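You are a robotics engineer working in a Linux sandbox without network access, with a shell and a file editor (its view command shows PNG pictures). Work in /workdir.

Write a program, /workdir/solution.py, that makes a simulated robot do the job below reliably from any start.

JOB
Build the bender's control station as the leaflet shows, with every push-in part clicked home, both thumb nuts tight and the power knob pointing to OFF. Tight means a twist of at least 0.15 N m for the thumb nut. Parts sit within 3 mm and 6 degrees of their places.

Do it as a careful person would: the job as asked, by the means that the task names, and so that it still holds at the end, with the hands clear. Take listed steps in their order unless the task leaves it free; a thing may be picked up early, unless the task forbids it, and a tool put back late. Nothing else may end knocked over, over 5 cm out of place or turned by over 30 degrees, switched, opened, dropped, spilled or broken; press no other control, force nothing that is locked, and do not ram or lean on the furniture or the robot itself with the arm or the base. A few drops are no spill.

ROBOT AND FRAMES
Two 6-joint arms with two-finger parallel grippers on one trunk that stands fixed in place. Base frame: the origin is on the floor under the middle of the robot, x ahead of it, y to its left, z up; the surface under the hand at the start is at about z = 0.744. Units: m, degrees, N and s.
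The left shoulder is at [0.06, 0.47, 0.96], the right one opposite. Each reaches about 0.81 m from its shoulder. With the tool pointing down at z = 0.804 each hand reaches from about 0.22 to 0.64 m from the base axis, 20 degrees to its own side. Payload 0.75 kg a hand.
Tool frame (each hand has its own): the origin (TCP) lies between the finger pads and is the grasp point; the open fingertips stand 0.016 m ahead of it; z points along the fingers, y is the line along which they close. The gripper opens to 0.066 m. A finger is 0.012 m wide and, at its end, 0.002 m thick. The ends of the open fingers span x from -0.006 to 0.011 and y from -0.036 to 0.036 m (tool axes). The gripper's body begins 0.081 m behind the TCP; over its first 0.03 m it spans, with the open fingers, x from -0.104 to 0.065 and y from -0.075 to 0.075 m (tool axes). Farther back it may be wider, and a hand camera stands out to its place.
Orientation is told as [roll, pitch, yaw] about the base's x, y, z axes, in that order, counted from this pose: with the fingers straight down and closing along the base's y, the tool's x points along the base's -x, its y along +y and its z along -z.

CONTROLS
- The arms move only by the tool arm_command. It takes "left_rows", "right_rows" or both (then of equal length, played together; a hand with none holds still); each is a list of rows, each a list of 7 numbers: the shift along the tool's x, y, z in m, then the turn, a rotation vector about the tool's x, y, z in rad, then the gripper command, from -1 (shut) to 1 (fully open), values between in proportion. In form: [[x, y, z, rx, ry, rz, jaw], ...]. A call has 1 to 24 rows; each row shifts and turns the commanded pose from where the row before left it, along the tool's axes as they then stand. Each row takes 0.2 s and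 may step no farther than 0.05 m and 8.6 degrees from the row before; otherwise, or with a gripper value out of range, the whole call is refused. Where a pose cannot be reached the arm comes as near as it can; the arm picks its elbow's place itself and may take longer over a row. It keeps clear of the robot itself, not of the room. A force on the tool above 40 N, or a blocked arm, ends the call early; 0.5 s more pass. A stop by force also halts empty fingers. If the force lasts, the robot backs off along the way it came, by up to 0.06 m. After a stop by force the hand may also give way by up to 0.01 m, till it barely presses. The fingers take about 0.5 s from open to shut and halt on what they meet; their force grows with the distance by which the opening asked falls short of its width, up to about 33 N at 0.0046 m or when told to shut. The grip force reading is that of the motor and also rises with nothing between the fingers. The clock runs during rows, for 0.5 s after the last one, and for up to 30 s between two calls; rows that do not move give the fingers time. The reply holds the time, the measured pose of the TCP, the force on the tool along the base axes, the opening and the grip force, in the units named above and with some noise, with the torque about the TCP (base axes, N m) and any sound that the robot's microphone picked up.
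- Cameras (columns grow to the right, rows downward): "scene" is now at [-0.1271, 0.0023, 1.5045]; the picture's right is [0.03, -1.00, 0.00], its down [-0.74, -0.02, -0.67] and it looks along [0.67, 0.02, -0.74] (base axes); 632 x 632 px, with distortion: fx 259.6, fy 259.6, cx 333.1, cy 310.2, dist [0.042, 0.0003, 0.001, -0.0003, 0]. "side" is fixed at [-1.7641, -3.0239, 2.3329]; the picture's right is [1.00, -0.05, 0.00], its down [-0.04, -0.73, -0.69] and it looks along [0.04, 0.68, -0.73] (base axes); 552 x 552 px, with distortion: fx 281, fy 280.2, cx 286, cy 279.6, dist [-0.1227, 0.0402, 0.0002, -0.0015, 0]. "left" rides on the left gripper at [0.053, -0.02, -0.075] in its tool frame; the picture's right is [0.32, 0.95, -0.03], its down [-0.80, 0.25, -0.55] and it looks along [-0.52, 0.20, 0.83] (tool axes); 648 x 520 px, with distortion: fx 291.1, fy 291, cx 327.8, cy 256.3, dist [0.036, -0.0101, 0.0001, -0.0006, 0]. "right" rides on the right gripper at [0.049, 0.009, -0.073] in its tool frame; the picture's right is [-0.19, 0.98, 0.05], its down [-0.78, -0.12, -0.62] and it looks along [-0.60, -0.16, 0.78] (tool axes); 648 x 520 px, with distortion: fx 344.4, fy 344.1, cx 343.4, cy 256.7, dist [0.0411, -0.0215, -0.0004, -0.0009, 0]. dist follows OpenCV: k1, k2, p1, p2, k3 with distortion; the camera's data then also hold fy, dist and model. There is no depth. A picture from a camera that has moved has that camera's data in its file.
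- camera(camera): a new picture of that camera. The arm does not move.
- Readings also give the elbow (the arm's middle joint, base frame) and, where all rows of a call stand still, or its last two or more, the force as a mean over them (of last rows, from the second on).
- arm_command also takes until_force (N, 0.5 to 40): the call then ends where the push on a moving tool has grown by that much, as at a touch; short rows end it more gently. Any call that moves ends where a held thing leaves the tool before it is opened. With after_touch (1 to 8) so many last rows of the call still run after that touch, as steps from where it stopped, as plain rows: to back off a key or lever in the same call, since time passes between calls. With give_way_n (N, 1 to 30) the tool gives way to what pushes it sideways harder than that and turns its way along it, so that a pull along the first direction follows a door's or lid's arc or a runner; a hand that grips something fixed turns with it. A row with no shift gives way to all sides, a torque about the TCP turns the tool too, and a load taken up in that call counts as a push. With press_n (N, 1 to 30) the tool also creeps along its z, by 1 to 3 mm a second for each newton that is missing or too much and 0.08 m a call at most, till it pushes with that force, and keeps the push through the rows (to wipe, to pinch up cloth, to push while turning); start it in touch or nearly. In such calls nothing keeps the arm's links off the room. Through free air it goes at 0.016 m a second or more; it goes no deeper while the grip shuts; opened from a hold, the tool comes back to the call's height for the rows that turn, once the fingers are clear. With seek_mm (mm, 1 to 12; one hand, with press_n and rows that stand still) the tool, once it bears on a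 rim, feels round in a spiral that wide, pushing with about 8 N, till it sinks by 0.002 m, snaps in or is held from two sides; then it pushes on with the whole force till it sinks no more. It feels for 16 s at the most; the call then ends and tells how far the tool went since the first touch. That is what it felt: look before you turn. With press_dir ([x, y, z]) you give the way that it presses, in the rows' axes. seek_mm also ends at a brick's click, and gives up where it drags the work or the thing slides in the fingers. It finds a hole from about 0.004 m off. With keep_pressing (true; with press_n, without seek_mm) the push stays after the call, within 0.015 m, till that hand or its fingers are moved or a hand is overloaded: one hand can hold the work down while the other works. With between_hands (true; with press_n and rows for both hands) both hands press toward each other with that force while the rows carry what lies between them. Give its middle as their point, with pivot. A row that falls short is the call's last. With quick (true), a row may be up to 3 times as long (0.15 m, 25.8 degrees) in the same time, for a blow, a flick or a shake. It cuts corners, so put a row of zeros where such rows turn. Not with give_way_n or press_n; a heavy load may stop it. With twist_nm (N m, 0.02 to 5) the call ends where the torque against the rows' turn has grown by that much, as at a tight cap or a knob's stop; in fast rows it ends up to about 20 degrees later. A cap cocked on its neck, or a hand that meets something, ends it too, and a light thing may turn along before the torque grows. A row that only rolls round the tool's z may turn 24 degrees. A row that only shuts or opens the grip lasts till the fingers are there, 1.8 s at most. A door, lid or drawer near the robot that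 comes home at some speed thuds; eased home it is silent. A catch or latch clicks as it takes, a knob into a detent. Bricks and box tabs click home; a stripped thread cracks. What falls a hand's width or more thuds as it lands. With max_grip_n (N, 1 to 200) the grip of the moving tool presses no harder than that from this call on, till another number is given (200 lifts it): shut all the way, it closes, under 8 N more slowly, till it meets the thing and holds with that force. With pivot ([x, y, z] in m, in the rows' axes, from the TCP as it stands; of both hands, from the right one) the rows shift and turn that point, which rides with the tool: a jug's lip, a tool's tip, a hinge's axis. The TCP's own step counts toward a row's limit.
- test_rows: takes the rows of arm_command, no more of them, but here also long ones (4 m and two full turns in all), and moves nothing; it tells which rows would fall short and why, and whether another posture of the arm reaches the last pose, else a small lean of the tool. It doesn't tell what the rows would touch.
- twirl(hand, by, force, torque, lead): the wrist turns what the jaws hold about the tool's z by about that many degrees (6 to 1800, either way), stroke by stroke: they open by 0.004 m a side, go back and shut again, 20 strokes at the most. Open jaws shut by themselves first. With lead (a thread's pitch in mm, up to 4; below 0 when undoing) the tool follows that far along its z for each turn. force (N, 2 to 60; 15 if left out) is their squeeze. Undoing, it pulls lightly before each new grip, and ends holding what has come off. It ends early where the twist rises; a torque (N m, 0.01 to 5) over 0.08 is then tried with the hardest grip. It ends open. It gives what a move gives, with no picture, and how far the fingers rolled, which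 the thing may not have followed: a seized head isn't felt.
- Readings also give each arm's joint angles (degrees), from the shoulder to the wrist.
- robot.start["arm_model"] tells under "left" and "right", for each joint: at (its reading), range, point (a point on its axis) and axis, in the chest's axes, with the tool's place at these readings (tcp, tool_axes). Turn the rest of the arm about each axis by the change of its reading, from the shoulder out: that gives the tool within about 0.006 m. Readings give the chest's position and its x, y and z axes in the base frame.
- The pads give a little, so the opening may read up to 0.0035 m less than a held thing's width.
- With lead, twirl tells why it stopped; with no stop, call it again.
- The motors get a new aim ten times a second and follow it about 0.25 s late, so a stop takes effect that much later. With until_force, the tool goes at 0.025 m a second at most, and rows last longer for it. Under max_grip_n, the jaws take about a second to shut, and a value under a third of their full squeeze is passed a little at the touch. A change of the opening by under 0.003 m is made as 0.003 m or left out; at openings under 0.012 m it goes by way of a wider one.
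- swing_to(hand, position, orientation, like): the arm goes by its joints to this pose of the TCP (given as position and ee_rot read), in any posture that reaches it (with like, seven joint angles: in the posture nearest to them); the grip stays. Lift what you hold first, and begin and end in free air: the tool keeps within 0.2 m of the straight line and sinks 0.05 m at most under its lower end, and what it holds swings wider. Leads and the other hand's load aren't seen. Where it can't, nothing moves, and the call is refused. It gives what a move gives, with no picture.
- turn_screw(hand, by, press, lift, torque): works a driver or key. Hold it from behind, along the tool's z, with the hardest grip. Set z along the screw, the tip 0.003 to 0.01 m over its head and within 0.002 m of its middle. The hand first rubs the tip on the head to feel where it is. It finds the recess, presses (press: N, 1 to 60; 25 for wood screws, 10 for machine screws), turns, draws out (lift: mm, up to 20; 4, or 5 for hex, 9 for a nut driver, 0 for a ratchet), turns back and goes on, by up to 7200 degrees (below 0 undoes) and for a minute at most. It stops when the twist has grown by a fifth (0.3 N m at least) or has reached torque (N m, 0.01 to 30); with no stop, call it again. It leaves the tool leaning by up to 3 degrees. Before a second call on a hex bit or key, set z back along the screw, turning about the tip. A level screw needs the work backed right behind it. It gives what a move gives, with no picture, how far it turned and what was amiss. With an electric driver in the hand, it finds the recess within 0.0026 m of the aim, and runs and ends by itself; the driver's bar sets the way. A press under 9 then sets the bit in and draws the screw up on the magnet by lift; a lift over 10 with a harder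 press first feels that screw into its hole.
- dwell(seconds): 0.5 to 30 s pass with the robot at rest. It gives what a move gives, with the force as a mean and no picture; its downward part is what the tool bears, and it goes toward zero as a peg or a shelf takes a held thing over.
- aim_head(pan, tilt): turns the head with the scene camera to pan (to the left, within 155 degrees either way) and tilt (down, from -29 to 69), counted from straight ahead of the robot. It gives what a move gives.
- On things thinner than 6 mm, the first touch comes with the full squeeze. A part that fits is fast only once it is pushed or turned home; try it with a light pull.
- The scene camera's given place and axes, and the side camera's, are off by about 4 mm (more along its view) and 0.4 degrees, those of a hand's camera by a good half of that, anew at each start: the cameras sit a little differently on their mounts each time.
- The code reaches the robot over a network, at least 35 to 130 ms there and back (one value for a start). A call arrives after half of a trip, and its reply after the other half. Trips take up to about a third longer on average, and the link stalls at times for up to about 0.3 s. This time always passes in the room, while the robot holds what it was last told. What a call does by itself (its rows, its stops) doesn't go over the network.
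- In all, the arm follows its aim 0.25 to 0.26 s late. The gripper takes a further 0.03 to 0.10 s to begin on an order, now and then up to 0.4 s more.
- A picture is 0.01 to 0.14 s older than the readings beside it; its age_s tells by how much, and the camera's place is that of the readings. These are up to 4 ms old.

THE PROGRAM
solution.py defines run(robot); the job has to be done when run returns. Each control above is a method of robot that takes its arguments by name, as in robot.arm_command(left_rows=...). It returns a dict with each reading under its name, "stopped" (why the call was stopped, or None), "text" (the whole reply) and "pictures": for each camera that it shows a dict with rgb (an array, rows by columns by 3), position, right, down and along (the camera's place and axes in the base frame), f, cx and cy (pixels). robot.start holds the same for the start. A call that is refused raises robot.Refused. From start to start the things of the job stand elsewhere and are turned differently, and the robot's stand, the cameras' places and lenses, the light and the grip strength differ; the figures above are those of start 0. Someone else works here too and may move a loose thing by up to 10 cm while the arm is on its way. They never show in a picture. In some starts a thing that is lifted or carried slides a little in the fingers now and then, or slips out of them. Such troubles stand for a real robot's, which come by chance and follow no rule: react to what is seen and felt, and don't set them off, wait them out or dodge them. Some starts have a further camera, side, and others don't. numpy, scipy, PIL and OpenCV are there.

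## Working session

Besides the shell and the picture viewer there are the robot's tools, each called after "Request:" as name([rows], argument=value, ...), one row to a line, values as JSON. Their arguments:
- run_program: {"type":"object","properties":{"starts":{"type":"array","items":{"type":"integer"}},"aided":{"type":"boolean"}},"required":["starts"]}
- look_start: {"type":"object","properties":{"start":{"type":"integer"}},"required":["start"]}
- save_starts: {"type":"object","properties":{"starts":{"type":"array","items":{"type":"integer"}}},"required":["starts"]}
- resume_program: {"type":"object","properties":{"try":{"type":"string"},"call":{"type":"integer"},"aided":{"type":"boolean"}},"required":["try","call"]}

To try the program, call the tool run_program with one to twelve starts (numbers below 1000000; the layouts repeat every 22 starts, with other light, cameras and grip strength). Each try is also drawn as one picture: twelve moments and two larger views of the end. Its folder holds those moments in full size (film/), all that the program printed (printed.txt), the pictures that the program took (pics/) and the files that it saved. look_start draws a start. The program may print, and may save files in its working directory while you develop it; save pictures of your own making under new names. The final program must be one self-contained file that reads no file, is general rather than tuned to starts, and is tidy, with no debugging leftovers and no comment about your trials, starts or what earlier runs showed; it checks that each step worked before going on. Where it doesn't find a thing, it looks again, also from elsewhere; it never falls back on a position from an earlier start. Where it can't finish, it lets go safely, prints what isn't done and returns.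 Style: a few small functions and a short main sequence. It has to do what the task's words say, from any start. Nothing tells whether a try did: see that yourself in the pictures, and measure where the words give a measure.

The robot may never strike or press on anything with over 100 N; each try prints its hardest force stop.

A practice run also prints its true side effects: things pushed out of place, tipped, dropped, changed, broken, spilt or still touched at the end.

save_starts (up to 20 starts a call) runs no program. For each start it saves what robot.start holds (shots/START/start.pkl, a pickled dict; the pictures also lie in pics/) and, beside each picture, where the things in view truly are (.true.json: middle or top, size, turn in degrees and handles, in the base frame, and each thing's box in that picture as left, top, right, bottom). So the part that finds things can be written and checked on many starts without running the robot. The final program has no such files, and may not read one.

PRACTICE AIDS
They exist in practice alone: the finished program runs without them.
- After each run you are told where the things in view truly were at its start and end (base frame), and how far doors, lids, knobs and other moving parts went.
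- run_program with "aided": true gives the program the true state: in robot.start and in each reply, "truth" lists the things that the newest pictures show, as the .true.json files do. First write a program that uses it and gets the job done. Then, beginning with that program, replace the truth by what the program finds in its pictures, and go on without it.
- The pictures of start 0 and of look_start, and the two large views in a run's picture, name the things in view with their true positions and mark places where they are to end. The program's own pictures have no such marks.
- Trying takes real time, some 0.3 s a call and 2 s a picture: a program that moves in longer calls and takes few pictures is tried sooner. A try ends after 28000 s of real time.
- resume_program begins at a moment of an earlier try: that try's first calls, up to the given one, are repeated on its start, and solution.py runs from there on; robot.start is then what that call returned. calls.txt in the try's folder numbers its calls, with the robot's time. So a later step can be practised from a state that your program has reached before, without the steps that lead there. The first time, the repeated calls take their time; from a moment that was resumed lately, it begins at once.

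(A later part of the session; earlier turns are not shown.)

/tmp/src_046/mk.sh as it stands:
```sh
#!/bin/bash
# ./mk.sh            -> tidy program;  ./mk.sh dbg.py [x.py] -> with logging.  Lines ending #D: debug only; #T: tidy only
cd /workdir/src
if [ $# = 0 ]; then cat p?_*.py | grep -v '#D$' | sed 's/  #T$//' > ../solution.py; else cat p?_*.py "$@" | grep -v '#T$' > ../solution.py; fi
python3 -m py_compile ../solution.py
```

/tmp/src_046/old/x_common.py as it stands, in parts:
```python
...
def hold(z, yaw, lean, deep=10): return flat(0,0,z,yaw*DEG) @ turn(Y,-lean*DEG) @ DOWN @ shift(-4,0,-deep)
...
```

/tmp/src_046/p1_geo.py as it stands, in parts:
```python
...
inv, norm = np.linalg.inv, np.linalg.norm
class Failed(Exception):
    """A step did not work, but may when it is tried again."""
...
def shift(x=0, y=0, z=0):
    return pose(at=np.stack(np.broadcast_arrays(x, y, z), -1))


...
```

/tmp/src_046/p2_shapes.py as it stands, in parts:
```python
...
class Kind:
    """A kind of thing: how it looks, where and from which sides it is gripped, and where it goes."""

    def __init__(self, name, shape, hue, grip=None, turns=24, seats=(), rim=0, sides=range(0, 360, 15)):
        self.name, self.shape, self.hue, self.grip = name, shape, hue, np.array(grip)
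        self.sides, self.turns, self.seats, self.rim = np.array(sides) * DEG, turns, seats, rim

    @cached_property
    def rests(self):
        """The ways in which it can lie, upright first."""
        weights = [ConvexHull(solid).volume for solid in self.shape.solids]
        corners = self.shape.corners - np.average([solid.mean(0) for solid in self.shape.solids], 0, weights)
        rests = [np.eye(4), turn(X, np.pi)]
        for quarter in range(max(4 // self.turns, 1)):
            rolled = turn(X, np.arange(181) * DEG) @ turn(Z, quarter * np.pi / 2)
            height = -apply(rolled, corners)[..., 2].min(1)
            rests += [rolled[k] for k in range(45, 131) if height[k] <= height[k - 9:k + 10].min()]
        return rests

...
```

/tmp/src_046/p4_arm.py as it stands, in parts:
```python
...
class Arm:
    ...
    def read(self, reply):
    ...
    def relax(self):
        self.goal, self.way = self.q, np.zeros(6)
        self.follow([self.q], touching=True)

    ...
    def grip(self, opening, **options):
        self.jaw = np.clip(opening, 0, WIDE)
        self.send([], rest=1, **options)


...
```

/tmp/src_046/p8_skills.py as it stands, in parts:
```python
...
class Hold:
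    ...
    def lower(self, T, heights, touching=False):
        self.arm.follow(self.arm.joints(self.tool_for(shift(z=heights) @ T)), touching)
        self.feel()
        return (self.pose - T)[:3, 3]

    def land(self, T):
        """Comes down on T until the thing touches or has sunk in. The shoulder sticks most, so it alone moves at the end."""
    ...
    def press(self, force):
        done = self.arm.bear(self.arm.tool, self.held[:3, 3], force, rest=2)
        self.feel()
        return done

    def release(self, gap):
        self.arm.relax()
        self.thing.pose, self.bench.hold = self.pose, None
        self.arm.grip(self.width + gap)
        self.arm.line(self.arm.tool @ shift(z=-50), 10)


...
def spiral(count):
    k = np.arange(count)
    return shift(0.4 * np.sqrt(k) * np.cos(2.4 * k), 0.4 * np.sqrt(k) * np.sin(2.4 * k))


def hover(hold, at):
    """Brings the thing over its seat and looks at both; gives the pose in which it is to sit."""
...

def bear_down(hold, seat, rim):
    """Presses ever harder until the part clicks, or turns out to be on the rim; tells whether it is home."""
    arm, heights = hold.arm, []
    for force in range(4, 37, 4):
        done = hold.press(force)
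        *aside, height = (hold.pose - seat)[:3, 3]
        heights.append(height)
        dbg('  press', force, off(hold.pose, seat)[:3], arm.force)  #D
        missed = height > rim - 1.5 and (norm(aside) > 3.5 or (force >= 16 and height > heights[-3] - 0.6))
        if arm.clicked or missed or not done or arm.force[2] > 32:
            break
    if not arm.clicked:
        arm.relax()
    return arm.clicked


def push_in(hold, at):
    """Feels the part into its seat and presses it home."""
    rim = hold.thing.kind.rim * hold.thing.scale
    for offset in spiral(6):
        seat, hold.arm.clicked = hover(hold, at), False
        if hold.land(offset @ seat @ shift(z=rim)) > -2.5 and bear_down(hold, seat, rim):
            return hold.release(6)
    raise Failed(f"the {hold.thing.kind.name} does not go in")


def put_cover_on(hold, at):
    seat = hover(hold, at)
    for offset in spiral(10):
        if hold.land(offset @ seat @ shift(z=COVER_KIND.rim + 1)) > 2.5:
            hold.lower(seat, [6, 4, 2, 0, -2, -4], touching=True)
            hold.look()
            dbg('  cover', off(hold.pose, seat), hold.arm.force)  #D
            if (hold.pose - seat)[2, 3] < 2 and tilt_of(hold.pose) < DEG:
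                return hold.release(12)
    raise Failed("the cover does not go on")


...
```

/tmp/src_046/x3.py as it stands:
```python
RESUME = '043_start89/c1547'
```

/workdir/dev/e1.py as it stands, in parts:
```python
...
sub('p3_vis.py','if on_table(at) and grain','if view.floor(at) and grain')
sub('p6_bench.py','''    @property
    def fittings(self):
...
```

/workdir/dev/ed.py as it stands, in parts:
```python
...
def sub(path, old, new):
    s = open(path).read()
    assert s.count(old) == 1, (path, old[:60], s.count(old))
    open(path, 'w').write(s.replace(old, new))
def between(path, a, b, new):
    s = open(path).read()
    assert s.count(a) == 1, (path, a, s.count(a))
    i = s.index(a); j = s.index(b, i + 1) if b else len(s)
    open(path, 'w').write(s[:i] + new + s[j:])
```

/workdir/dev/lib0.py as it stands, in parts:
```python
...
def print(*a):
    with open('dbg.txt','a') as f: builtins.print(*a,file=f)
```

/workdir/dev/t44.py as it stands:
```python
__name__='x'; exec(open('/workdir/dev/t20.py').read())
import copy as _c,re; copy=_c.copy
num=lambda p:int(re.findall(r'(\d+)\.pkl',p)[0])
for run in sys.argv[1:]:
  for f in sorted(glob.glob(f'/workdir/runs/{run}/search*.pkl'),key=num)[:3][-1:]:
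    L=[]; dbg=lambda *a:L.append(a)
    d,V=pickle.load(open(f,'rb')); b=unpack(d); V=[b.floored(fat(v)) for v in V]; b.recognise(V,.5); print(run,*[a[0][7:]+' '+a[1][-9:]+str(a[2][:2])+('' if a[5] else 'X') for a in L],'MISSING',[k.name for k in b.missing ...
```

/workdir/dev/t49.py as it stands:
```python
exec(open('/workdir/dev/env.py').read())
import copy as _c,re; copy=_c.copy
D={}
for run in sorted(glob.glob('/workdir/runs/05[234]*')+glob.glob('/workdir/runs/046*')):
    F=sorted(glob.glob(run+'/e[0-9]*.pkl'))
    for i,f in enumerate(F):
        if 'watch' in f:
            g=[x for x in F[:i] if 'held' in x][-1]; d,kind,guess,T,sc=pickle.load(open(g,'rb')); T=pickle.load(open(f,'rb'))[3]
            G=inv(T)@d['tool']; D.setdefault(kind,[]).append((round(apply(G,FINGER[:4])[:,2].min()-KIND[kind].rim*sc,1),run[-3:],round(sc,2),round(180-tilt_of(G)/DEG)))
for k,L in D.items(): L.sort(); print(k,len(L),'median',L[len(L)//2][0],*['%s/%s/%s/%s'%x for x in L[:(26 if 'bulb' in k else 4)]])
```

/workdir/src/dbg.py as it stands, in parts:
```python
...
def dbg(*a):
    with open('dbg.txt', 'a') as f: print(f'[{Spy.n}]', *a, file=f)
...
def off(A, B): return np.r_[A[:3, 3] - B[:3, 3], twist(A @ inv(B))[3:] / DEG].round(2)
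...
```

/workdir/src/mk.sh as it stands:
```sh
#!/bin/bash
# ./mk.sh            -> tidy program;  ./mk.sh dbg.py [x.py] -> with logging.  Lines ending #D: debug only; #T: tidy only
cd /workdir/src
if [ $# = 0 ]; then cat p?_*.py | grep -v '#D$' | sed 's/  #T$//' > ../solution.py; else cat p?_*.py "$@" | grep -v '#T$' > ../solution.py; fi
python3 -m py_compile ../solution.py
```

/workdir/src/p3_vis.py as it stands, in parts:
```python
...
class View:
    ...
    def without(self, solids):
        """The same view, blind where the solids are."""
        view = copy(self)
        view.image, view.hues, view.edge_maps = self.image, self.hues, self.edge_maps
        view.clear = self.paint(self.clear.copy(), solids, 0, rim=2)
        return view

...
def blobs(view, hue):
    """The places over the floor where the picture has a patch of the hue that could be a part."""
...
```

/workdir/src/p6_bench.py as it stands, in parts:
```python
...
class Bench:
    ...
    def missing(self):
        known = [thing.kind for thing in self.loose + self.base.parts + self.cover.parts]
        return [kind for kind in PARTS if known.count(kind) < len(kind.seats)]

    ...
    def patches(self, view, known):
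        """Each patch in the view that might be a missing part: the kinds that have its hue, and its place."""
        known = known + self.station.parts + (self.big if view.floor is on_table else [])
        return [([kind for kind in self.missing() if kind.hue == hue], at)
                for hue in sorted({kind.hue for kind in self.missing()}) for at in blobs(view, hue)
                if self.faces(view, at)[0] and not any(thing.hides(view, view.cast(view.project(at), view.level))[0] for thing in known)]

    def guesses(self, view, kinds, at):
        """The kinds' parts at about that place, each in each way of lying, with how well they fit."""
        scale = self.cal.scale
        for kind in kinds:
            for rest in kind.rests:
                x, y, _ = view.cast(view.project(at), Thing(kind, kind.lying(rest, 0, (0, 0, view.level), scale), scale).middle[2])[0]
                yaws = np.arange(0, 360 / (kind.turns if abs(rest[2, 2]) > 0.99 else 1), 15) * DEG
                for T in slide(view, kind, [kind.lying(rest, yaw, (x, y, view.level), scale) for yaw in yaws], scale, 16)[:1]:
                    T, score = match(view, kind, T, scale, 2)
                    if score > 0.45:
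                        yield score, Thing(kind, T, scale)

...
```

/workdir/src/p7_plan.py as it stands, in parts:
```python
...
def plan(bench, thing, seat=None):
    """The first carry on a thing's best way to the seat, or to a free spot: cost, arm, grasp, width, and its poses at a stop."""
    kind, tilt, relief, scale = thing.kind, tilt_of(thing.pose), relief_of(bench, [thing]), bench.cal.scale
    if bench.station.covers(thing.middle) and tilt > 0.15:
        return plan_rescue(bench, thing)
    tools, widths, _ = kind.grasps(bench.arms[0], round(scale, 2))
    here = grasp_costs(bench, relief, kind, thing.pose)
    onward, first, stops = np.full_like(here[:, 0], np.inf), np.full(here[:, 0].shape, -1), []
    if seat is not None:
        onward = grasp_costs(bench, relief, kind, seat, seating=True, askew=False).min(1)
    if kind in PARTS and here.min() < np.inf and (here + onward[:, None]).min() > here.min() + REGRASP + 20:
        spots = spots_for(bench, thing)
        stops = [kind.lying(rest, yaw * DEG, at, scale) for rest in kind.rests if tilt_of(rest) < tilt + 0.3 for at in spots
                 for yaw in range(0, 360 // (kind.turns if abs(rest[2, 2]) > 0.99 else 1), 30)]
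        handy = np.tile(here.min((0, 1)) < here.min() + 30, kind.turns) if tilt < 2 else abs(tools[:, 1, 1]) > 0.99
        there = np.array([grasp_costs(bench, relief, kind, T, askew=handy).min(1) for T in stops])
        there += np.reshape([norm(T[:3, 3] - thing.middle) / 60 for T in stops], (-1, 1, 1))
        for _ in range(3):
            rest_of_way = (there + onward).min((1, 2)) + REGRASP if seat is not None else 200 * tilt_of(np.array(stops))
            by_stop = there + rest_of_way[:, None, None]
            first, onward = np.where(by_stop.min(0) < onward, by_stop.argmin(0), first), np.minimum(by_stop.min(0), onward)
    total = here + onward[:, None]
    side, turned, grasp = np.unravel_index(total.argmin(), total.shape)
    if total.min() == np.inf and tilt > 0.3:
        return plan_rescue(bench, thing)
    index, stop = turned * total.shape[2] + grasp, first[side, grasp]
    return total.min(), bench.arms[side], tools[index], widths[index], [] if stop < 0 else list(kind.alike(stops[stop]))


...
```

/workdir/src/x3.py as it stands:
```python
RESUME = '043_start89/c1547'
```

```bash
cd /workdir/runs/054_start143; awk '/===== fit pilot bulb/{p=1} /===== fit lamp lens/{p=0} p' dbg.txt | grep -v "watch\|check cover" | cut -c1-150 | awk 'NR<=34'; echo ...; awk '/===== fit pilot bulb/{p=1} /===== fit lamp lens/{p=0} p' dbg.txt | grep -v "watch\|check cover" | cut -c1-150 | grep -v "press \(4\|8\|12\|16\|20\|24\) " | tail -42; cd /workdir/dev; python3 t49.py | cut -c1-420
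```

```text
[1131] ===== fit pilot bulb (0, 34, 60) cpu 230
[1134] LIFT pilot bulb [ 506. -113.  759.] right lean 0 [ 39.  57.  52.  -1.  70. 157.]
[1141]  check pilot bulb 0.76 [ 0.26  0.03  0.   -0.    0.    0.11]
[1149]  grip [-0.35 -2.07  1.99 -0.06  0.13  0.08] [-1.8 -1.3  0.9]
[1150]  gripped 10.1 of 11.6 [-0.34 -2.07  2.28  0.04  0.12  0.08] N 32.7
[1151]  lifted pilot bulb [ 1.6  2.1 -2.7]
[1152]  held pilot bulb 0.56 0.58  [0.47 0.21 0.  ] [ 1.32  0.37 -1.38  0.02  0.01 -0.  ] 10.1
[1159]  held pilot bulb 0.79 0.80  [ 0.23 -0.21 -0.  ] [ 0.86 -0.04 -1.14  0.04 -0.03 -0.  ] 10.1
[1162]  gauge [-0.69  1.26  0.  ] 2.42
[1171]   land 4 [-0.28 -0.77] -0.5 -> [1.1  1.52] sunk 6.2 -9.5 0.7 [1.9 2.5 2.2]
[1172]   press 4 [0.28 0.13 0.34] [-0.81 -1.74  4.67]
[1173]   press 8 [0.33 0.12 0.23] [-1.68 -3.71 10.1 ]
[1174]   press 12 [0.31 0.15 0.12] [-0.32 -1.69 14.39]
[1175]   press 16 [0.34 0.13 0.01] [-0.5  -1.8  18.04]
[1176]   press 20 [ 0.55  0.23 -0.99] [-1.03 -2.62 21.91]
[1177]   press 24 [ 0.66  0.26 -1.1 ] [ 1.61  1.7  32.2 ]
[1185]  held pilot bulb 0.74 0.77  [-0.   -0.05 -0.  ] [ 0.49  0.07 -0.94  0.03  0.04 -0.  ] 10.1
[1188]  gauge [ 0.31 -0.63  0.  ] 2.40
[1193]   land 1 [0.13 0.62] 5.3 -> [0.9  0.55] sunk 4.5 -6.5 0.8 [-0.8 -1.4  1.8]
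[1194]   press 4 [-0.09 -0.41  0.77] [0.47 0.79 2.91]
[1195]   press 8 [ 0.16 -0.2   0.46] [ 1.52  3.28 13.84]
[1196]   press 12 [ 0.16 -0.2   0.46] [ 0.54  1.65 15.44]
[1197]   press 16 [ 0.29  0.15 -0.25] [ 1.49  2.16 19.53]
[1198]   press 20 [ 0.42  0.29 -0.26] [ 2.54  4.15 25.76]
[1199]   press 24 [ 0.45  0.34 -0.38] [ 3.51  6.78 33.93]
[1209]  held pilot bulb 0.61 0.65  [ 0.01 -0.06 -0.  ] [ 1.15  0.23 -1.98  0.07 -0.05  0.  ] 10.1
[1212]  gauge [-0. -0.  0.] 2.33
[1218]   land 2 [ 0.18 -0.15] 4.5 -> [0.44 0.93] sunk 2.7 -6.5 1.0 [0.4 2.7 2.3]
[1219]   press 4 [-0.21 -0.14  1.59] [0.95 3.76 2.28]
[1220]   press 8 [-0.16  0.09  0.7 ] [ 0.06  1.42 13.61]
[1221]   press 12 [-0.18  0.16  0.6 ] [ 2.9   5.08 16.93]
[1222]   press 16 [-0.13  0.05 -0.01] [ 3.18  5.1  18.77]
[1223]   press 20 [ 0.01  0.19 -0.01] [ 2.75  4.51 29.59]
[1224]   press 24 [-0.    0.16 -0.01] [ 5.13  9.56 33.13]
...
[1193]   land 1 [0.13 0.62] 5.3 -> [0.9  0.55] sunk 4.5 -6.5 0.8 [-0.8 -1.4  1.8]
[1209]  held pilot bulb 0.61 0.65  [ 0.01 -0.06 -0.  ] [ 1.15  0.23 -1.98  0.07 -0.05  0.  ] 10.1
[1212]  gauge [-0. -0.  0.] 2.33
[1218]   land 2 [ 0.18 -0.15] 4.5 -> [0.44 0.93] sunk 2.7 -6.5 1.0 [0.4 2.7 2.3]
[1232]  held pilot bulb 0.59 0.61  [-0.02 -0.03  0.  ] [-1.05 -0.3   1.88  0.04 -0.04 -0.  ] 10.1
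[1235]  gauge [-0.1 -0.  -0. ] 2.20
[1238]   land 0 [0.54 0.17] 3.1 -> [0.56 0.95] sunk -0.9 -3.5 1.6 [ 0.5 -1.2  8. ]
[1250]  held pilot bulb 0.65 0.66  [0.17 0.04 0.  ] [ 0.34  0.08 -0.27 -0.    0.03  0.  ] 10.1
[1253]  gauge [-0. -0.  0.] 2.11
[1257]   land 0 [ 0.21 -0.5 ] 2.6 -> [1.21 0.91] sunk 4.7 -6.5 1.6 [2.3 2.3 1.8]
[1271]  held pilot bulb 0.65 0.64  [-0.    0.02  0.  ] [-0.07  0.01  0.12 -0.02  0.01  0.  ] 10.1
[1274]  gauge [0.04 0.   0.  ] 2.16
[1281]   land 3 [-0.33  0.42] 3.1 -> [-0.24  0.91] sunk 3.4 -6.5 0.4 [-1.2  1.2  2.5]
[1288]    >> stopped in row 4 (right hand): the force on the tool passed its limit at 40 N (the readings are from after the stop); the commanded pose 
[1288]   press 28 [ 0.16  0.05 -0.02] [ 4.8   5.87 38.58]
[1289] TROUBLE the pilot bulb does not go in
[1289] ===== fit pilot bulb (0, 34, 60) cpu 239
[1291]  held pilot bulb 0.72 0.73  [-0.09 -0.08 -0.  ] [-0.13 -0.1   0.06  0.02 -0.02 -0.  ] 10.1
[1299]  held pilot bulb 0.74 0.74  [0.49 0.31 0.  ] [ 0.62  0.34 -0.23  0.06 -0.04  0.  ] 10.1
[1304]  put [ 1.17  0.65  1.08  0.21 -0.21  0.03] [-7.1 -0.4  5.4]
[1308]  check pilot bulb 0.73 [ 1.66 -0.43  0.   -0.   -0.    0.57]
[1309] LIFT pilot bulb [ 572. -430.  759.] right lean 0 [ 5. 46. 73. -2. 59.  2.]
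[1313]  check pilot bulb 0.75 [ 0.7   0.08  0.   -0.    0.   -0.37]
[1321]  grip [ 2.54 -0.25  2.    0.14  0.38  0.22] [-4.2 -0.8  1. ]
[1322]  gripped 10.1 of 11.6 [ 2.54 -0.45  2.1   0.14  0.38  0.02] N 32.7
[1323]  lifted pilot bulb [ 0.8 -0.2 -2.2]
[1324]  held pilot bulb 0.74 0.80  [ 0.21 -0.37  0.  ] [ 1.23  0.09 -1.78  0.03 -0.04  0.  ] 9.7
[1330]  held pilot bulb 0.78 0.81  [-0.18  0.2   0.01] [ 0.6   0.55 -1.32  0.06 -0.07  0.01] 10.1
[1333]  gauge [-0.01 -0.   -0.  ] 2.32
[1336]   land 0 [-0.26  0.65] 3.9 -> [0.36 0.58] sunk 3.0 -3.5 1.1 [ 0.9 -0.3  1.6]
[1350]  held pilot bulb 0.58 0.59  [ 0.21 -0.17  0.  ] [ 0.59 -0.06 -0.61  0.02  0.    0.  ] 10.1
[1353]  gauge [-0. -0.  0.] 2.17
[1356]   land 0 [-0.14  0.42] 0.5 -> [0.79 0.16] sunk 2.6 -3.5 1.2 [-2.4 -4.   1.6]
[1370]  held pilot bulb 0.53 0.55  [-0.16 -0.08  0.  ] [ 0.13  0.02 -0.53  0.04 -0.04  0.01] 10.1
[1373]  gauge [-0.39  0.62  0.  ] 1.99
[1379]   land 2 [-0.01  0.3 ] 2.3 -> [0.25 1.49] sunk 3.5 -6.5 0.5 [0.  2.  1.2]
[1386]    >> stopped in row 4 (right hand): the force on the tool passed its limit at 42 N (the readings are from after the stop); the commanded pose 
[1386]   press 28 [-0.19  0.52 -0.18] [ 2.39  2.82 39.05]
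[1395]  held pilot bulb 0.62 0.63  [0.19 0.23 0.  ] [ 0.43  0.3  -0.39  0.01  0.01  0.  ] 9.7
[1398]  gauge [ 0.37 -0.62  0.  ] 1.83
[1406]   land 4 [-0.75 -0.49] 4.1 -> [0.6  0.41] sunk 5.4 -6.5 1.2 [-2.5 -5.6  2.9]
[1410]    >> heard: snap
relay 92 median 16.4 12.8/901/0.97/8 12.9/144/1.03/1 12.9/144/1.03/30 13.1/145/0.95/8
fuse carrier 184 median 7.9 4.9/121/0.93/15 4.9/138/0.96/8 4.9/906/1.04/23 5.0/121/0.93/23
green contact block 89 median 7.3 3.9/116/0.96/0 4.3/129/0.98/23 4.6/121/0.93/8 5.1/974/0.96/0
red contact block 43 median 7.9 4.1/145/0.95/7 4.1/145/0.95/7 4.5/123/0.95/8 4.5/123/0.95/8
thumb nut 68 median -3.8 -5.7/138/0.96/0 -5.4/144/1.03/0 -5.4/905/1.05/0 -5.2/139/0.97/0
pilot bulb 43 median 4.2 1.4/143/0.93/0 1.4/143/0.93/0 1.4/143/0.93/0 1.9/143/0.93/0 1.9/143/0.93/0 1.9/143/0.93/0 1.9/143/0.93/0 1.9/143/0.93/0 2.0/143/0.93/0 2.1/144/1.03/26 2.5/143/0.93/0 2.6/123/0.95/0 3.0/122/1.03/30 3.0/137/0.97/0 3.1/139/0.97/0 3.1/901/0.97/7 3.6/136/1.04/0 3.7/138/0.96/4 3.8/905/1.05/0 4.0/142/0.95/0 4.0/974/0.96/0 4.2/127/1.02/0 4.3/129/0.98/0 4.3/145/0.95/0 4.4/121/0.93/0 4.4/977/0.97/0
lamp lens 31 median 3.7 -0.4/905/1.05/0 0.0/124/1.07/0 0.6/112/1.07/0 1.0/136/1.04/30
power knob 33 median 6.9 5.0/977/0.97/0 5.1/142/0.95/15 5.3/139/0.97/23 5.3/139/0.97/23
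green button cap 31 median 2.6 -1.2/136/1.04/1 0.2/974/0.96/7 0.8/901/0.97/0 1.2/145/0.95/0
black button cap 30 median 2.1 -2.5/974/0.96/0 0.4/901/0.97/0 0.8/144/1.03/0 0.9/136/1.04/0
stop button cap 30 median 3.7 0.9/974/0.96/0 1.1/119/0.98/23 1.2/136/1.04/4 1.8/129/0.98/23
```

```bash
cd /workdir/dev; cat > t61.py <<'E'
import glob,re,collections
n=0; out=[]
for f in sorted(glob.glob('/workdir/runs/0[45]*/dbg.txt')):
    if int(f.split('/')[-2][:3])<43: continue
    L=open(f).read().split('\n'); kind=''; seq=[]; snap=False; land=''
    for l in L:
        if '=====' in l: k2=l.split('=====')[1].split('(')[0]
        if 'heard' in l and 'snap' in l: snap=True
        if '  press' in l: seq.append(l)
        elif '>>' not in l and seq:
            n+=1
            if not snap: out.append((f.split('/')[-2],kind,land,[re.findall(r'\[([^\]]*)\]',s)[1].split()[-1] for s in seq]))
            seq=[]; snap=False
        if '=====' in l: kind=k2
        if ' land' in l: land=(re.findall(r'sunk \S+',l) or ['early'])[0]
print(n)
for o in out: print(*o[:3],*o[3])
E
python3 t61.py
```

```text
905
043_start100  fit pilot bulb  sunk 2.9 1.73 1.62 1.62 1.51 1.6 1.58 1.68 1.68
043_start100  fit pilot bulb  sunk 4.6 1.11 0.92 0.95 0.99 0.94 0.97 0.97
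043_start101  fit green contact block  sunk -0.9 8.54 8.54 8.45 8.45
043_start101  fit green contact block  sunk -1.2 8.75 8.75 8.66 8.66
043_start102  fit relay  sunk -0.4 9.02 8.92 8.83 8.83
043_start102  fit relay  sunk 0.2 8.35 8.25 8.26 8.16
043_start104  fit fuse carrier  sunk -1.2 8.83 8.73 8.72 8.61
043_start104  fit fuse carrier  sunk -1.0 8.55 8.45 8.45 8.34
043_start104  fit red contact block  sunk -0.7 8.19 8.19 8.19 8.1
043_start104  fit red contact block  sunk -0.7 8.19 8.11 8.13 8.14
043_start106  fit relay  sunk -1.3 9.37 9.37 9.37 9.26
043_start106  fit relay  sunk -1.1 9.32 9.22 9.32 9.21
043_start106  fit fuse carrier  sunk -1.6 9.86 9.87 9.77 9.77
043_start106  fit green contact block  sunk -0.3 8.58 8.48 8.4 8.4
043_start106  fit green button cap  sunk -0.2 11.96 11.87 11.75 11.45
043_start90  fit fuse carrier  sunk -1.8 10.4 10.4 10.39 10.39
043_start94  fit fuse carrier  sunk -0.3 8.05 7.96 7.85 7.74
043_start97  fit fuse carrier  sunk -1.2 8.95 8.94 8.94 8.93
043_start97  fit power knob  sunk -0.2 11.4 11.4 11.4 11.31
045_start107  fit fuse carrier  sunk -1.0 8.83 8.83 8.84 8.74
045_start108  fit red contact block  sunk -0.7 9.22 9.22 9.22 9.32
045_start109  fit fuse carrier  sunk -1.1 8.91 9.01 9.02 8.92
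045_start109  fit fuse carrier  sunk -1.0 8.75 8.74 8.83 8.93
045_start109  fit fuse carrier  sunk -0.9 8.71
045_start109  fit red contact block  sunk -0.8 8.62 8.62 8.62 8.72
045_start111  fit relay  sunk -1.1 9.69 9.74 9.87 9.83
045_start114  fit green contact block  sunk -0.3 8.51 8.51 8.51 8.51
045_start115  fit fuse carrier  sunk -0.5 8.28 8.28 8.29 8.3
045_start115  fit fuse carrier  sunk -0.8 8.7 8.7 8.7 8.71
045_start115  fit fuse carrier  sunk -0.5 8.25 8.25 8.27 8.31
045_start115  fit green contact block  sunk -0.8 8.56 8.46 8.56 8.56
045_start115  fit green contact block  sunk -0.9 8.49 8.49 8.59 8.6
045_start115  fit red contact block  sunk -0.7 8.43 8.43 8.43 8.41
045_start117  fit pilot bulb  sunk 3.1 0.81 0.71 0.71 0.71 0.72 0.7
045_start117  fit pilot bulb  sunk 2.5 0.21 -0.89 -0.89 -0.9 -0.9 -0.89
045_start117  fit pilot bulb  sunk 0.2 6.47 6.47 6.47 6.47
045_start117  fit pilot bulb  sunk 3.2 1.08 0.96 0.97 0.98 0.98 0.98
045_start117  fit pilot bulb  sunk 3.1 1.05 1.05 1.05 1.05 1.05 1.04
045_start117  fit pilot bulb  sunk 3.5 1.22 1.21 1.21 1.21 1.21 1.2 1.11
045_start120  fit red contact block  sunk -1.1 8.67 8.67 8.67 8.77
045_start120  fit power knob  sunk -0.5 11.41 11.39 11.34 11.44
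045_start125  fit fuse carrier  sunk -0.5 8.36 8.28 8.28 8.28
045_start125  fit fuse carrier  sunk -0.8 8.68 8.68 8.68 8.68
045_start125  fit fuse carrier  sunk -1.0 8.88 8.88 8.79 8.79
045_start125  fit fuse carrier  sunk -0.7 8.66 8.6 8.48 8.51
045_start125  fit fuse carrier  sunk -1.3 9.19 9.1 9.1 9.01
045_start125  fit green contact block  sunk -1.0 8.84 8.82 8.82 8.8
046_start112  fit relay  sunk -0.2 8.84 8.81 8.81 8.79
046_start112  fit relay  sunk -0.8 9.41 9.41 9.33 9.33
046_start119  fit relay  sunk -1.1 8.86 8.86 8.86 8.86
046_start119  fit relay  sunk -1.2 9.01 9. 9. 8.99
046_start119  fit fuse carrier  sunk -1.1 8.93 8.93 8.83 8.83
046_start119  fit fuse carrier  sunk -1.3 9.07 8.97 8.97 8.98
046_start121  fit fuse carrier  sunk -1.2 8.63 8.64 8.54 8.45
046_start121  fit fuse carrier  sunk -1.6 9.02 8.92 8.92 8.83
046_start122  fit fuse carrier  sunk -1.2 9.42 9.53 9.33 9.03
046_start122  fit fuse carrier  sunk -1.2 9.42 9.51 9.51 9.49
046_start123  fit fuse carrier  sunk -0.7 8.29 8.2 8.2 8.11
046_start123  fit red contact block  sunk -0.6 8.21 8.21 8.11 8.11
046_start128  fit fuse carrier  early 9.02 8.94 8.95 8.96
046_start128  fit green contact block  sunk -0.9 9.09 9.08 8.99 8.88
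052_start901  fit fuse carrier  sunk -0.9 8.58 8.69 8.79 8.71
052_start903  fit green contact block  sunk -0.8 9.41 9.4 9.47 9.45
052_start903  fit green contact block  sunk -1.9 10.4 10.41 10.51 10.54
052_start906  fit fuse carrier  sunk -0.4 8.74 8.68 8.57 8.5
052_start924  fit green contact block  sunk -0.7 8.93 8.92 8.93 8.92
052_start974  fit fuse carrier  sunk -0.7 8.43 8.23 8.13 8.02
052_start974  fit red contact block  sunk -0.9 8.58 8.59 8.5 8.41
052_start974  fit black button cap  sunk 2.7 5.91 3.22 3.12 3.12 3.02 3.03 3.04
053_start126  fit relay  sunk -1.1 8.65 8.67 8.58 8.62
053_start126  fit fuse carrier  sunk -0.6 8.15 8.16 8.07 8.07
053_start126  fit fuse carrier  sunk -1.4 8.89 8.79 8.78 8.68
053_start126  fit green contact block  sunk -0.7 8.19 8.19 8.1 8.1
053_start126  fit red contact block  sunk -1.8 9.36 9.36 9.26 9.26
053_start129  fit fuse carrier  sunk -1.3 9.14 9.15 9.14 9.15
053_start129  fit fuse carrier  sunk -1.1 8.89 8.89 8.9 8.9
053_start130  fit fuse carrier  sunk -1.4 9.83 9.84 9.86 9.78
053_start130  fit fuse carrier  sunk -1.5 9.92 9.91 9.91 9.82
053_start131  fit relay  sunk -1.1 8.87 8.96 8.94 9.04
053_start131  fit fuse carrier  sunk -1.6 9.37 9.37 9.47 9.47
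053_start133  fit fuse carrier  sunk -1.9 10.55 10.55 10.66 10.78
054_start136  fit fuse carrier  sunk -0.7 9.04 9.03 8.92 8.89
054_start136  fit fuse carrier  sunk -1.2 9.49 9.43 9.33 9.36
054_start137  fit relay  sunk -0.2 7.97 7.97 7.97 7.99
054_start137  fit fuse carrier  sunk -0.6 8.38 8.38 8.38 8.38
054_start137  fit fuse carrier  sunk -0.8 8.6 8.7 8.7 8.7
054_start137  fit fuse carrier  sunk -0.6 8.26 8.37 8.37 8.28
054_start137  fit green contact block  sunk -0.3 8.13 8.13 8.13 8.13
054_start137  fit green contact block  sunk -1.0 8.79 8.89 8.79 8.89
054_start137  fit red contact block  sunk -1.2 8.95 8.95 8.95 8.95
054_start137  fit red contact block  sunk -1.0 8.72 8.82 8.82 8.82
054_start138  fit green contact block  sunk -1.0 8.74 8.75 8.69 8.69
054_start139  fit fuse carrier  sunk -1.3 9.03 9.03 9.13 9.13
054_start139  fit power knob  sunk 0.0 11.12 11.1 11.08 11.15
054_start140  fit fuse carrier  sunk -0.9 8.68 8.7 8.7 8.71
054_start140  fit green contact block  sunk -0.9 8.68 8.58 8.58 8.58
054_start141  fit green contact block  sunk -1.0 8.83 8.83 8.9 8.79
054_start141  fit green contact block  sunk -0.9 8.69 8.69 8.67 8.64
054_start143  fit fuse carrier  early 8.38 8.28 8.28 8.28
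054_start143  fit pilot bulb  sunk 6.2 0.34 0.23 0.12 0.01 -0.99 -1.1
054_start143  fit pilot bulb  sunk 4.5 0.77 0.46 0.46 -0.25 -0.26 -0.38
054_start143  fit pilot bulb  sunk 2.7 1.59 0.7 0.6 -0.01 -0.01 -0.01
054_start143  fit pilot bulb  sunk -0.9 7.27 7.28 7.28 7.18
054_start143  fit pilot bulb  sunk 4.7 1.16 1.06 0.96 -0.25 -0.35 -0.35
054_start143  fit pilot bulb  sunk 3.4 1.06 0.86 -0.08 -0.08 -0.2 -0.2 -0.02
054_start143  fit pilot bulb  sunk 3.0 1.36 0.67 0.57 -0.04 -0.04 -0.06
054_start143  fit pilot bulb  sunk 2.6 1.09 0.88 0.88 0.78 -0.02 -0.12
054_start143  fit pilot bulb  sunk 3.5 0.63 0.43 0.34 -0.26 -0.37 -0.38 -0.18
054_start143  fit power knob  sunk 0.3 10.38 10.38 10.28 10.28
054_start145  fit fuse carrier  sunk -1.1 8.65 8.65 8.65 8.55
054_start145  fit red contact block  sunk -1.3 8.9 8.9 8.91 8.8
054_start146  fit relay  sunk -1.7 10.22 10.23 10.23 10.24
054_start147  fit green contact block  sunk -0.7 8.54 8.54 8.54 8.54
```

```bash
cd /workdir/dev; cat > e.py <<'E'
from ed import *
sub('p2_shapes.py','height[k - 9:k + 10]','height[k - 4:k + 5]')
sub('p6_bench.py','''        known = known + self.station.parts + (self.big if view.floor is on_table else [])
        return [([kind for kind in self.missing() if kind.hue == hue], at)
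                for hue in sorted({kind.hue for kind in self.missing()}) for at in blobs(view, hue)
''','''        big = self.big if view.floor is on_table else []
        known, pale = known + self.station.parts + big, [solid for thing in big for solid in thing.solids]
        return [([kind for kind in self.missing() if kind.hue == hue], at)
                for hue in sorted({kind.hue for kind in self.missing()}) for at in blobs(view.without(pale * (hue == "white")), hue)
''')
sub('p8_skills.py','''    def release(self, gap):
''','''    def grip_higher(self):
        """Lets the thing stand and takes it again a little higher up."""
        T = self.pose
        self.arm.grip(self.width + 5)
        for height in range(2, 8):
            if self.lower(T, [height], touching=True)[2] > 1.5:
                break
        self.arm.grip(0)
        dbg('  higher', height, off(self.pose, T), self.arm.opening)  #D
        self.held = inv(self.arm.tool) @ T

    def release(self, gap):
''')
between('p8_skills.py','def bear_down(','def put_cover_on(','''def bear_down(hold, seat, rim):
    """Presses ever harder until the part clicks, or turns out to be on the rim."""
    arm, heights = hold.arm, []
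    for force in range(4, 37, 4):
        done = hold.press(force)
        *aside, height = (hold.pose - seat)[:3, 3]
        heights.append(height)
        dbg('  press', force, off(hold.pose, seat)[:3], arm.force)  #D
        missed = height > rim - 1.5 and (norm(aside) > 3.5 or (force >= 16 and height > heights[-3] - 0.6))
        if arm.clicked or missed or not done or arm.force[2] > 32:
            break
    if not arm.clicked:
        arm.relax()


def push_in(hold, at):
    """Feels the part into its seat and presses it home. If it is in but does not click, the fingertips may be on the rim."""
    arm, rim = hold.arm, hold.thing.kind.rim * hold.thing.scale
    for offset in spiral(6):
        seat, arm.clicked = hover(hold, at), False
        if hold.land(offset @ seat @ shift(z=rim)) > -2.5:
            bear_down(hold, seat, rim)
            if not arm.clicked and norm((hold.pose - seat)[:3, 3]) < rim - 3:
                hold.grip_higher()
                bear_down(hold, seat, rim)
        if arm.clicked:
            return hold.release(6)
    raise Failed(f"the {hold.thing.kind.name} does not go in")


''')
E
python3 e.py; python3 t44.py 054_start144 054_start147 054_start143 052_start906; python3 t32.py; ls /workdir/runs/054_start147/*.pkl | grep -v '/e[0-9]' | xargs -n1 basename | tr '\n' ' '
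```

```text
054_start144 0.74 e carrier[534. 324.] MISSING []
054_start147 0.62 ower knob[ 548. -326.] MISSING []
054_start143 0.85 lamp lens[388. 268.] 0.83 e carrier[443. 354.] 0.82 thumb nut[454. 262.] 0.75 thumb nut[ 445. -350.] 0.75 e carrier[ 629. -183.] 0.74 utton cap[ 612. -339.] 0.74 e carrier[ 557. -118.] 0.73 relay[ 528. -242.] 0.73 act block[ 389. -180.] 0.71 act block[ 570. -178.] 0.69 relay[390. -81.] 0.69 act block[ 514. -152.] 0.67 utton cap[356. 419.] 0.67 utton cap[ 544. -363.] 0.66 ilot bulb[ 506. -113.] 0.55 ower knob[ 488. -266.] 0.47 e carrier[685. 199.]X 0.47 e carrier[686. 197.]X 0.44 relay[ 547. -237.]X MISSING []
052_start906 0.80 e carrier[446. 516.] 0.79 thumb nut[327. 308.] 0.78 lamp lens[618. -66.] 0.77 thumb nut[255. 336.] 0.75 e carrier[533. -37.] 0.74 act block[386. -10.] 0.74 e carrier[377. 313.] 0.74 utton cap[ 452. -214.] 0.74 relay[668. 155.] 0.73 relay[631.  10.] 0.72 act block[ 383. -104.] 0.68 ilot bulb[661. -67.] 0.67 act block[471. -99.] 0.67 ower knob[ 587. -114.] 0.66 utton cap[ 486. -137.] 0.65 utton cap[ 709. -188.] MISSING []
Still running in the background as job /tmp/bash_jobs.1000/1ac58487737e (pid 29439).
```

```bash
cat /tmp/bash_jobs.1000/1ac58487737e/stdout | tail -n +5; cat /tmp/bash_jobs.1000/1ac58487737e/stderr; ps aux --sort=-%cpu | head -5; free -m; nproc
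```

```text
USER       PID %CPU %MEM    VSZ   RSS TTY      STAT START   TIME COMMAND
root         1  0.7  0.3  67564 14516 ?        S<Ll Jan04  10:13 /process_api --firecracker-init --addr 0.0.0.0:2024 --max-ws-buffer-size 32768 --block-local-connections --log-vsock-port 5002 --control-vsock-port 5001 --listen-vsock-port 2024 --tcp-readiness-only --auth-required
root        51  0.6  0.0      0     0 ?        S    Jan04   9:25 [kswapd0]
               total        used        free      shared  buff/cache   available
Mem:            3984         637        2518          13        1096        3347
Swap:              0           0           0
2
```

```bash
cat /tmp/bash_jobs.1000/1ac58487737e/stdout | tail -n +5
```

```text
[0, 180, 59, 71, 90, 49, 122, 54, 90, 49, 122]
relay [0, 180, 90, 90]; fuse carrier [0, 180, 90, 90]; green contact block [0, 180, 90, 90]; red contact block [0, 180, 90, 90]; thumb nut [0, 180, 46, 90]; pilot bulb [0, 180, 90]; lamp lens [0, 180, 90, 125]; power knob [0, 180, 59, 71, 90, 49, 122, 54, 90, 49, 122]; green button cap [0, 180, 77, 90]; black button cap [0, 180, 77, 90]; stop button cap [0, 180, 63, 90];  | 180° c676 r w37 l30>28 | 122° c465 r w37 l32>41 | 49° c232 r w37 l26>22 | 0° c30 r w13 l15 59s
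 | 180° c686 l w37 l38>20 | 122° c438 l w37 l32>41 | 49° c206 l w37 l26>22 | 0° c4 l w13 l0 60s
 | 180° c652 l w37 l30>28 | 122° c438 l w37 l32>41 | 49° c206 l w37 l26>22 | 0° c4 l w13 l0 65s
 | 122° c465 r w37 l32>41 | 49° c232 r w37 l26>22 | 0° c30 r w13 l15 37s
 | 122° c689 r w37 l17>17 | 122° c471 r w37 l32>41 | 49° c232 r w37 l26>22 | 0° c30 r w13 l15 53s
 | 122° c440 l w37 l32>41 | 49° c206 l w37 l26>22 | 0° c4 l w13 l0 32s
 | 122° c464 r w37 l32>41 | 49° c232 r w37 l26>22 | 0° c30 r w13 l15 35s
 | 122° c716 r w37 l24>24 | 122° c471 r w37 l32>41 | 49° c232 r w37 l26>22 | 0° c30 r w13 l15 55s
 | 122° c439 l w37 l32>41 | 49° c206 l w37 l26>22 | 0° c4 l w13 l0 32s
1118
c1001.pkl c1024.pkl c1047.pkl c1075.pkl c1109.pkl c1148.pkl c1181.pkl c1187.pkl c1229.pkl c1257.pkl c1622.pkl c1983.pkl c308.pkl c337.pkl c360.pkl c420.pkl c463.pkl c499.pkl c539.pkl c577.pkl c610.pkl c670.pkl c708.pkl c736.pkl c77.pkl c802.pkl c824.pkl c862.pkl c897.pkl c928.pkl c959.pkl search1225.pkl search1252.pkl search1280.pkl search1488.pkl search1617.pkl search1645.pkl search1843.pkl search1978.pkl search2006.pkl search2207.pkl search2337.pkl search308.pkl station1309.pkl station1517.pkl station1674.pkl station1872.pkl station2035.pkl station2236.pkl 
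```

```bash
cd /workdir/dev; cat > e.py <<'E'
from ed import *
sub('p2_shapes.py','''    @cached_property
    def rests(self):
        """The ways in which it can lie, upright first."""''','''    @cache
    def rests(self, steadiness):
        """The ways in which it can lie and stays so if it is tipped by that many degrees, upright first."""''')
sub('p2_shapes.py','height[k - 4:k + 5]','height[k - steadiness:k + steadiness + 1]')
sub('p6_bench.py','for rest in kind.rests:','for rest in kind.rests(4):')
sub('p7_plan.py','for rest in kind.rests if','for rest in kind.rests(9) if')
E
python3 e.py; cd ../src; grep -n "rests" p?_*.py; echo "RESUME = '054_start147/c1187'" > x3.py; ./mk.sh dbg.py x3.py; sed -n 1185,1189p ../runs/054_start147/calls.txt | cut -c1-120;  grep -n "^\[11[5-9][0-9]\]" ../runs/054_start147/dbg.txt | tail -8 | cut -c1-150
```

```text
p2_shapes.py:127:    def rests(self, steadiness):
p2_shapes.py:131:        rests = [np.eye(4), turn(X, np.pi)]
p2_shapes.py:135:            rests += [rolled[k] for k in range(45, 131) if height[k] <= height[k - steadiness:k + steadiness + 1].min()]
p2_shapes.py:136:        return rests
p2_shapes.py:139:        """Its pose when it rests on the level of at, with its middle over that point."""
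p6_bench.py:222:            for rest in kind.rests(4):
p7_plan.py:97:        stops = [kind.lying(rest, yaw * DEG, at, scale) for rest in kind.rests(9) if tilt_of(rest) < tilt + 0.3 for at in spots
1185 2023.8 s swing_to
1186 2025.2 s arm_command
1187 2025.2 s camera
1188 2027.2 s arm_command
1189 2032.7 s arm_command
400:[1177]   press 12 [-0.3   0.11  2.81] [-0.63 -1.03 16.01]
401:[1178]    >> heard: snap
402:[1178]   press 16 [-0.2  -0.09  1.71] [ 2.91  4.18 20.56]
403:[1181] ===== fit power knob (-67.5, -22, 59.3) cpu 177
404:[1181] LIFT power knob [ 614. -377.  753.] right lean 0 [  11.   55.   58.   -2.   66. -138.]
405:[1187]  check power knob 0.01 [-1.96  3.28  0.   -0.    0.    0.65]
406:[1187] TROUBLE the power knob is not where it was
407:[1187] ===== fit power knob (-67.5, -22, 59.3) cpu 179
```

Request:
resume_program(try="054_start147", call=1187)

```text
start 147: the program ran to its end; ended at 2407 s after 224 calls; force stops 0; side effects: none; picture: runs/055_start147/film.png
truly, at the start (base frame, m): control station base middle [0.479, -0.065, 0.773], turned -96.0 degrees; control station cover middle [0.629, 0.202, 0.772], turned -77.0 degrees; plug-in relay middle [0.566, -0.224, 0.758], turned -57.0 degrees; plug-in relay middle [0.497, -0.309, 0.758], turned -18.0 degrees; fuse carrier middle [0.485, -0.221, 0.753], turned -136.0 degrees; fuse carrier middle [0.42, -0.203, 0.753], turned -93.0 degrees; fuse carrier middle [0.274, -0.252, 0.753], turned 107.0 degrees; green contact block middle [0.559, -0.343, 0.756], turned -76.0 degrees; green contact block middle [0.462, -0.263, 0.756], turned 77.0 degrees; red contact block middle [0.35, -0.26, 0.756], turned -89.0 degrees; green button cap middle [0.447, -0.375, 0.748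], turned -142.0 degrees; black button cap middle [0.5, 0.269, 0.748], turned -108.0 degrees; stop button cap middle [0.643, -0.323, 0.753], turned -119.0 degrees; power knob middle [0.617, -0.377, 0.752], turned -124.0 degrees; pilot bulb middle [0.361, 0.216, 0.747], turned -105.0 degrees; lamp lens middle [0.338, -0.336, 0.749], turned -107.0 degrees
truly, at the end (base frame, m): control station base middle [0.312, -0.004, 0.773], turned -90.0 degrees; control station cover middle [0.312, -0.004, 0.778], turned -90.0 degrees; green button cap middle [0.291, 0.018, 0.813], turned -68.0 degrees; black button cap middle [0.291, -0.027, 0.813], turned -93.0 degrees; stop button cap middle [0.291, -0.071, 0.818], turned -29.0 degrees; power knob middle [0.292, 0.062, 0.817], turned -91.0 degrees; lamp lens middle [0.346, -0.005, 0.817], turned -15.0 degrees; thumb nut middle [0.343, -0.103, 0.81], turned 168.0 degrees; thumb nut middle [0.344, 0.095, 0.81], turned 97.0 degrees
The control station is built.
```

```bash
cd /workdir/src; grep -v "press\|watch\|held\|grip" ../runs/055_start147/dbg.txt | head -32 | cut -c1-150; tail -1 ../runs/055_start147/dbg.txt; echo "RESUME = '054_start143/c1131'" > x3.py; ./mk.sh dbg.py x3.py
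```

```text
[1187] ===== fit power knob (-67.5, -22, 59.3) cpu 1
[1225] search 12 views ['power knob']
[1225]   cand 0.63 power knob [ 548. -325.  755.] tilt 90 4 True
[1225] LIFT power knob [ 548. -325.  755.] right lean 45 [ 34.  42. 101. -75.  41. 124.]
[1229]  check power knob 0.81 [-0.23 -0.59 -0.    0.   -0.   -0.76]
[1236]  lifted power knob [ 4.7  2.2 -2.8]
[1250]  put [ 4.51 -0.5   0.27  0.1  -0.86 -0.48] [-3.3 -1.7  9. ]
[1254]  check power knob 0.63 [ 4.88 -0.51  0.    0.   -0.   -0.8 ]
[1254] ===== fit power knob (-67.5, -22, 59.3) cpu 16
[1255] LIFT power knob [ 570. -351.  753.] right lean 0 [ 15.  48.  71.  -2.  60. -77.]
[1260]  check power knob 0.77 [-0.25 -0.39  0.   -0.    0.    0.07]
[1269]  lifted power knob [-1.8 -0.2 -2.1]
[1276]  check cover 0.85 [ 0.11  0.2   0.    0.06 -0.02 -0.07]
[1279]  gauge [ 0.17 -0.64 -0.01] 2.10
[1282]   land 0 [-0.03  0.1 ] 3.1 -> [-0.26  0.22] sunk 3.1 -3.5 2.0 [0.4 1.1 1.4]
[1286]    >> heard: snap
[1289] ===== fit green button cap (-22.5, -22, 59.3) cpu 19
[1289] LIFT green button cap [ 443. -376.  749.] right lean 0 [ 15.  30. 109.  -2.  40.  12.]
[1296]  check green button cap 0.74 [ 0.56  0.16  0.   -0.    0.   -0.23]
[1303]  lifted green button cap [-0.9  0.1 -2.4]
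[1309]  check cover 0.83 [-0.47 -0.35 -0.26  0.02 -0.01  0.21]
[1312]  gauge [-0.01 -0.    0.01] 2.09
[1320]   land 4 [ 1.34 -0.55] 1.3 -> [0.11 0.61] sunk 4.3 -6.5 0.4 [-1.7 -2.3  1.6]
[1324]    >> heard: snap
[1327] ===== fit black button cap (22.5, -22, 59.3) cpu 22
[1327] LIFT black button cap [498. 269. 749.] left lean 0 [25. 42. 84. -2. 53. 19.]
[1333]  check black button cap 0.54 [ 0.1   0.33  0.   -0.    0.   -0.24]
[1340]  lifted black button cap [-1.2 -0.8 -2.9]
[1346]  check cover 0.65 [-0.04 -0.38  0.51 -0.06 -0.09  0.07]
[1349]  gauge [-0.02  0.    0.01] 2.31
[1353]   land 0 [-0.59 -0.07] -0.2 -> [ 0.19 -0.67] sunk 4.4 -6.5 1.1 [-1.8  3.6  1.9]
[1357]    >> heard: snap
[1409] END cpu 30 MB 498
```

Request:
resume_program(try="054_start143", call=1131)

```text
start 143: the program ran to its end; ended at 2355 s after 247 calls; force stops 0; side effects: none; picture: runs/056_start143/film.png
truly, at the start (base frame, m): control station base middle [0.512, 0.067, 0.784], turned -71.0 degrees; control station cover middle [0.556, 0.345, 0.783], turned -103.0 degrees; plug-in relay middle [0.53, -0.239, 0.77], turned -162.0 degrees; plug-in relay middle [0.39, -0.078, 0.77], turned -5.0 degrees; fuse carrier middle [0.629, -0.178, 0.764], turned 157.0 degrees; fuse carrier middle [0.439, 0.358, 0.764], turned 167.0 degrees; fuse carrier middle [0.557, -0.115, 0.764], turned 53.0 degrees; green contact block middle [0.514, -0.149, 0.767], turned 107.0 degrees; green contact block middle [0.57, -0.174, 0.767], turned 101.0 degrees; red contact block middle [0.39, -0.177, 0.767], turned -77.0 degrees; green button cap middle [0.547, -0.359, 0.76], turned -112.0 degrees; black button cap middle [0.352, 0.421, 0.76], turned -75.0 degrees; stop button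 cap middle [0.614, -0.336, 0.764], turned -105.0 degrees; power knob middle [0.489, -0.263, 0.764], turned -138.0 degrees; pilot bulb middle [0.506, -0.11, 0.759], turned -56.0 degrees; lamp lens middle [0.384, 0.271, 0.761], turned -42.0 degrees
truly, at the end (base frame, m): control station base middle [0.302, 0.004, 0.784], turned -87.0 degrees; control station cover middle [0.303, 0.004, 0.788], turned -87.0 degrees; plug-in relay middle [0.328, 0.061, 0.78], turned 93.0 degrees; plug-in relay middle [0.331, 0.022, 0.78], turned 94.0 degrees; fuse carrier middle [0.332, -0.012, 0.775], turned 92.0 degrees; green contact block middle [0.28, -0.019, 0.778], turned 94.0 degrees; green button cap middle [0.281, 0.023, 0.821], turned 159.0 degrees; black button cap middle [0.284, -0.018, 0.821], turned -27.0 degrees; stop button cap middle [0.286, -0.06, 0.826], turned 76.0 degrees; power knob middle [0.28, 0.065, 0.825], turned -87.0 degrees; lamp lens middle [0.335, 0.005, 0.825], turned 20.0 degrees; thumb nut middle [0.327, 0.098, 0.818], turned -2.0 degrees; thumb nut middle [0.337, -0.088, 0.818], turned 66.0 degrees
The control station is built.
```

```bash
cd /workdir/runs/056_start143; awk '/===== fit pilot bulb/{p=1} /===== fit lamp lens/{p=0} p' dbg.txt | grep -v "watch\|check cover" | cut -c1-150
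```

```text
[1131] ===== fit pilot bulb (0, 34, 60) cpu 1
[1134] LIFT pilot bulb [ 506. -113.  759.] right lean 0 [ 39.  57.  52.  -1.  70. 157.]
[1141]  check pilot bulb 0.73 [-0.02 -0.04  0.   -0.    0.    0.04]
[1149]  grip [-2.21 -0.45  4.08  0.03 -0.08  0.11] [-2.5 -3.3  0.3]
[1150]  gripped 10.1 of 11.6 [-2.78 -0.49  2.97  0.13 -0.38  0.09] N 32.6
[1151]  lifted pilot bulb [ 3.3  2.  -1.7]
[1152]  held pilot bulb 0.51 0.53  [0.4  0.05 0.  ] [ 1.23  0.28 -1.49  0.02 -0.01 -0.  ] 10.1
[1159]  held pilot bulb 0.81 0.80  [ 0.31 -0.15  0.  ] [ 0.46 -0.1  -0.32 -0.02 -0.05  0.  ] 10.1
[1162]  gauge [-0. -0. -0.] 2.45
[1166]   land 1 [ 0.23 -0.5 ] 0.6 -> [ 0.51 -0.13] sunk 3.2 -3.5 1.1 [-0.7 -2.9  0.5]
[1167]   press 4 [-0.03 -0.76  1.31] [-0.16 -0.14  3.  ]
[1168]   press 8 [ 0.07 -0.55  1.11] [ 0.4   0.68 11.03]
[1169]   press 12 [ 0.18 -0.45  1.01] [-1.94 -5.18 16.86]
[1170]   press 16 [ 0.26 -0.54  1.04] [-1.92 -3.01 21.49]
[1171]   press 20 [ 0.3  -0.43  0.94] [ 1.73  4.2  31.4 ]
[1172]   press 24 [ 0.35 -0.45  0.9 ] [ 3.4   6.57 35.98]
[1176]   higher 2 [ 0.18 -0.95  3.04 -0.41 -0.03  0.02] 9.700000000000001
[1177]   press 4 [ 0.08 -0.68  0.31] [1.46 2.5  2.48]
[1178]   press 8 [ 0.26 -0.63 -0.22] [ 1.05  1.78 15.91]
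[1179]   press 12 [ 0.27 -0.42 -0.22] [ 1.64  3.59 18.88]
[1180]    >> heard: snap
[1180]   press 16 [ 0.19 -0.13 -1.04] [ 1.25  3.34 23.23]
```

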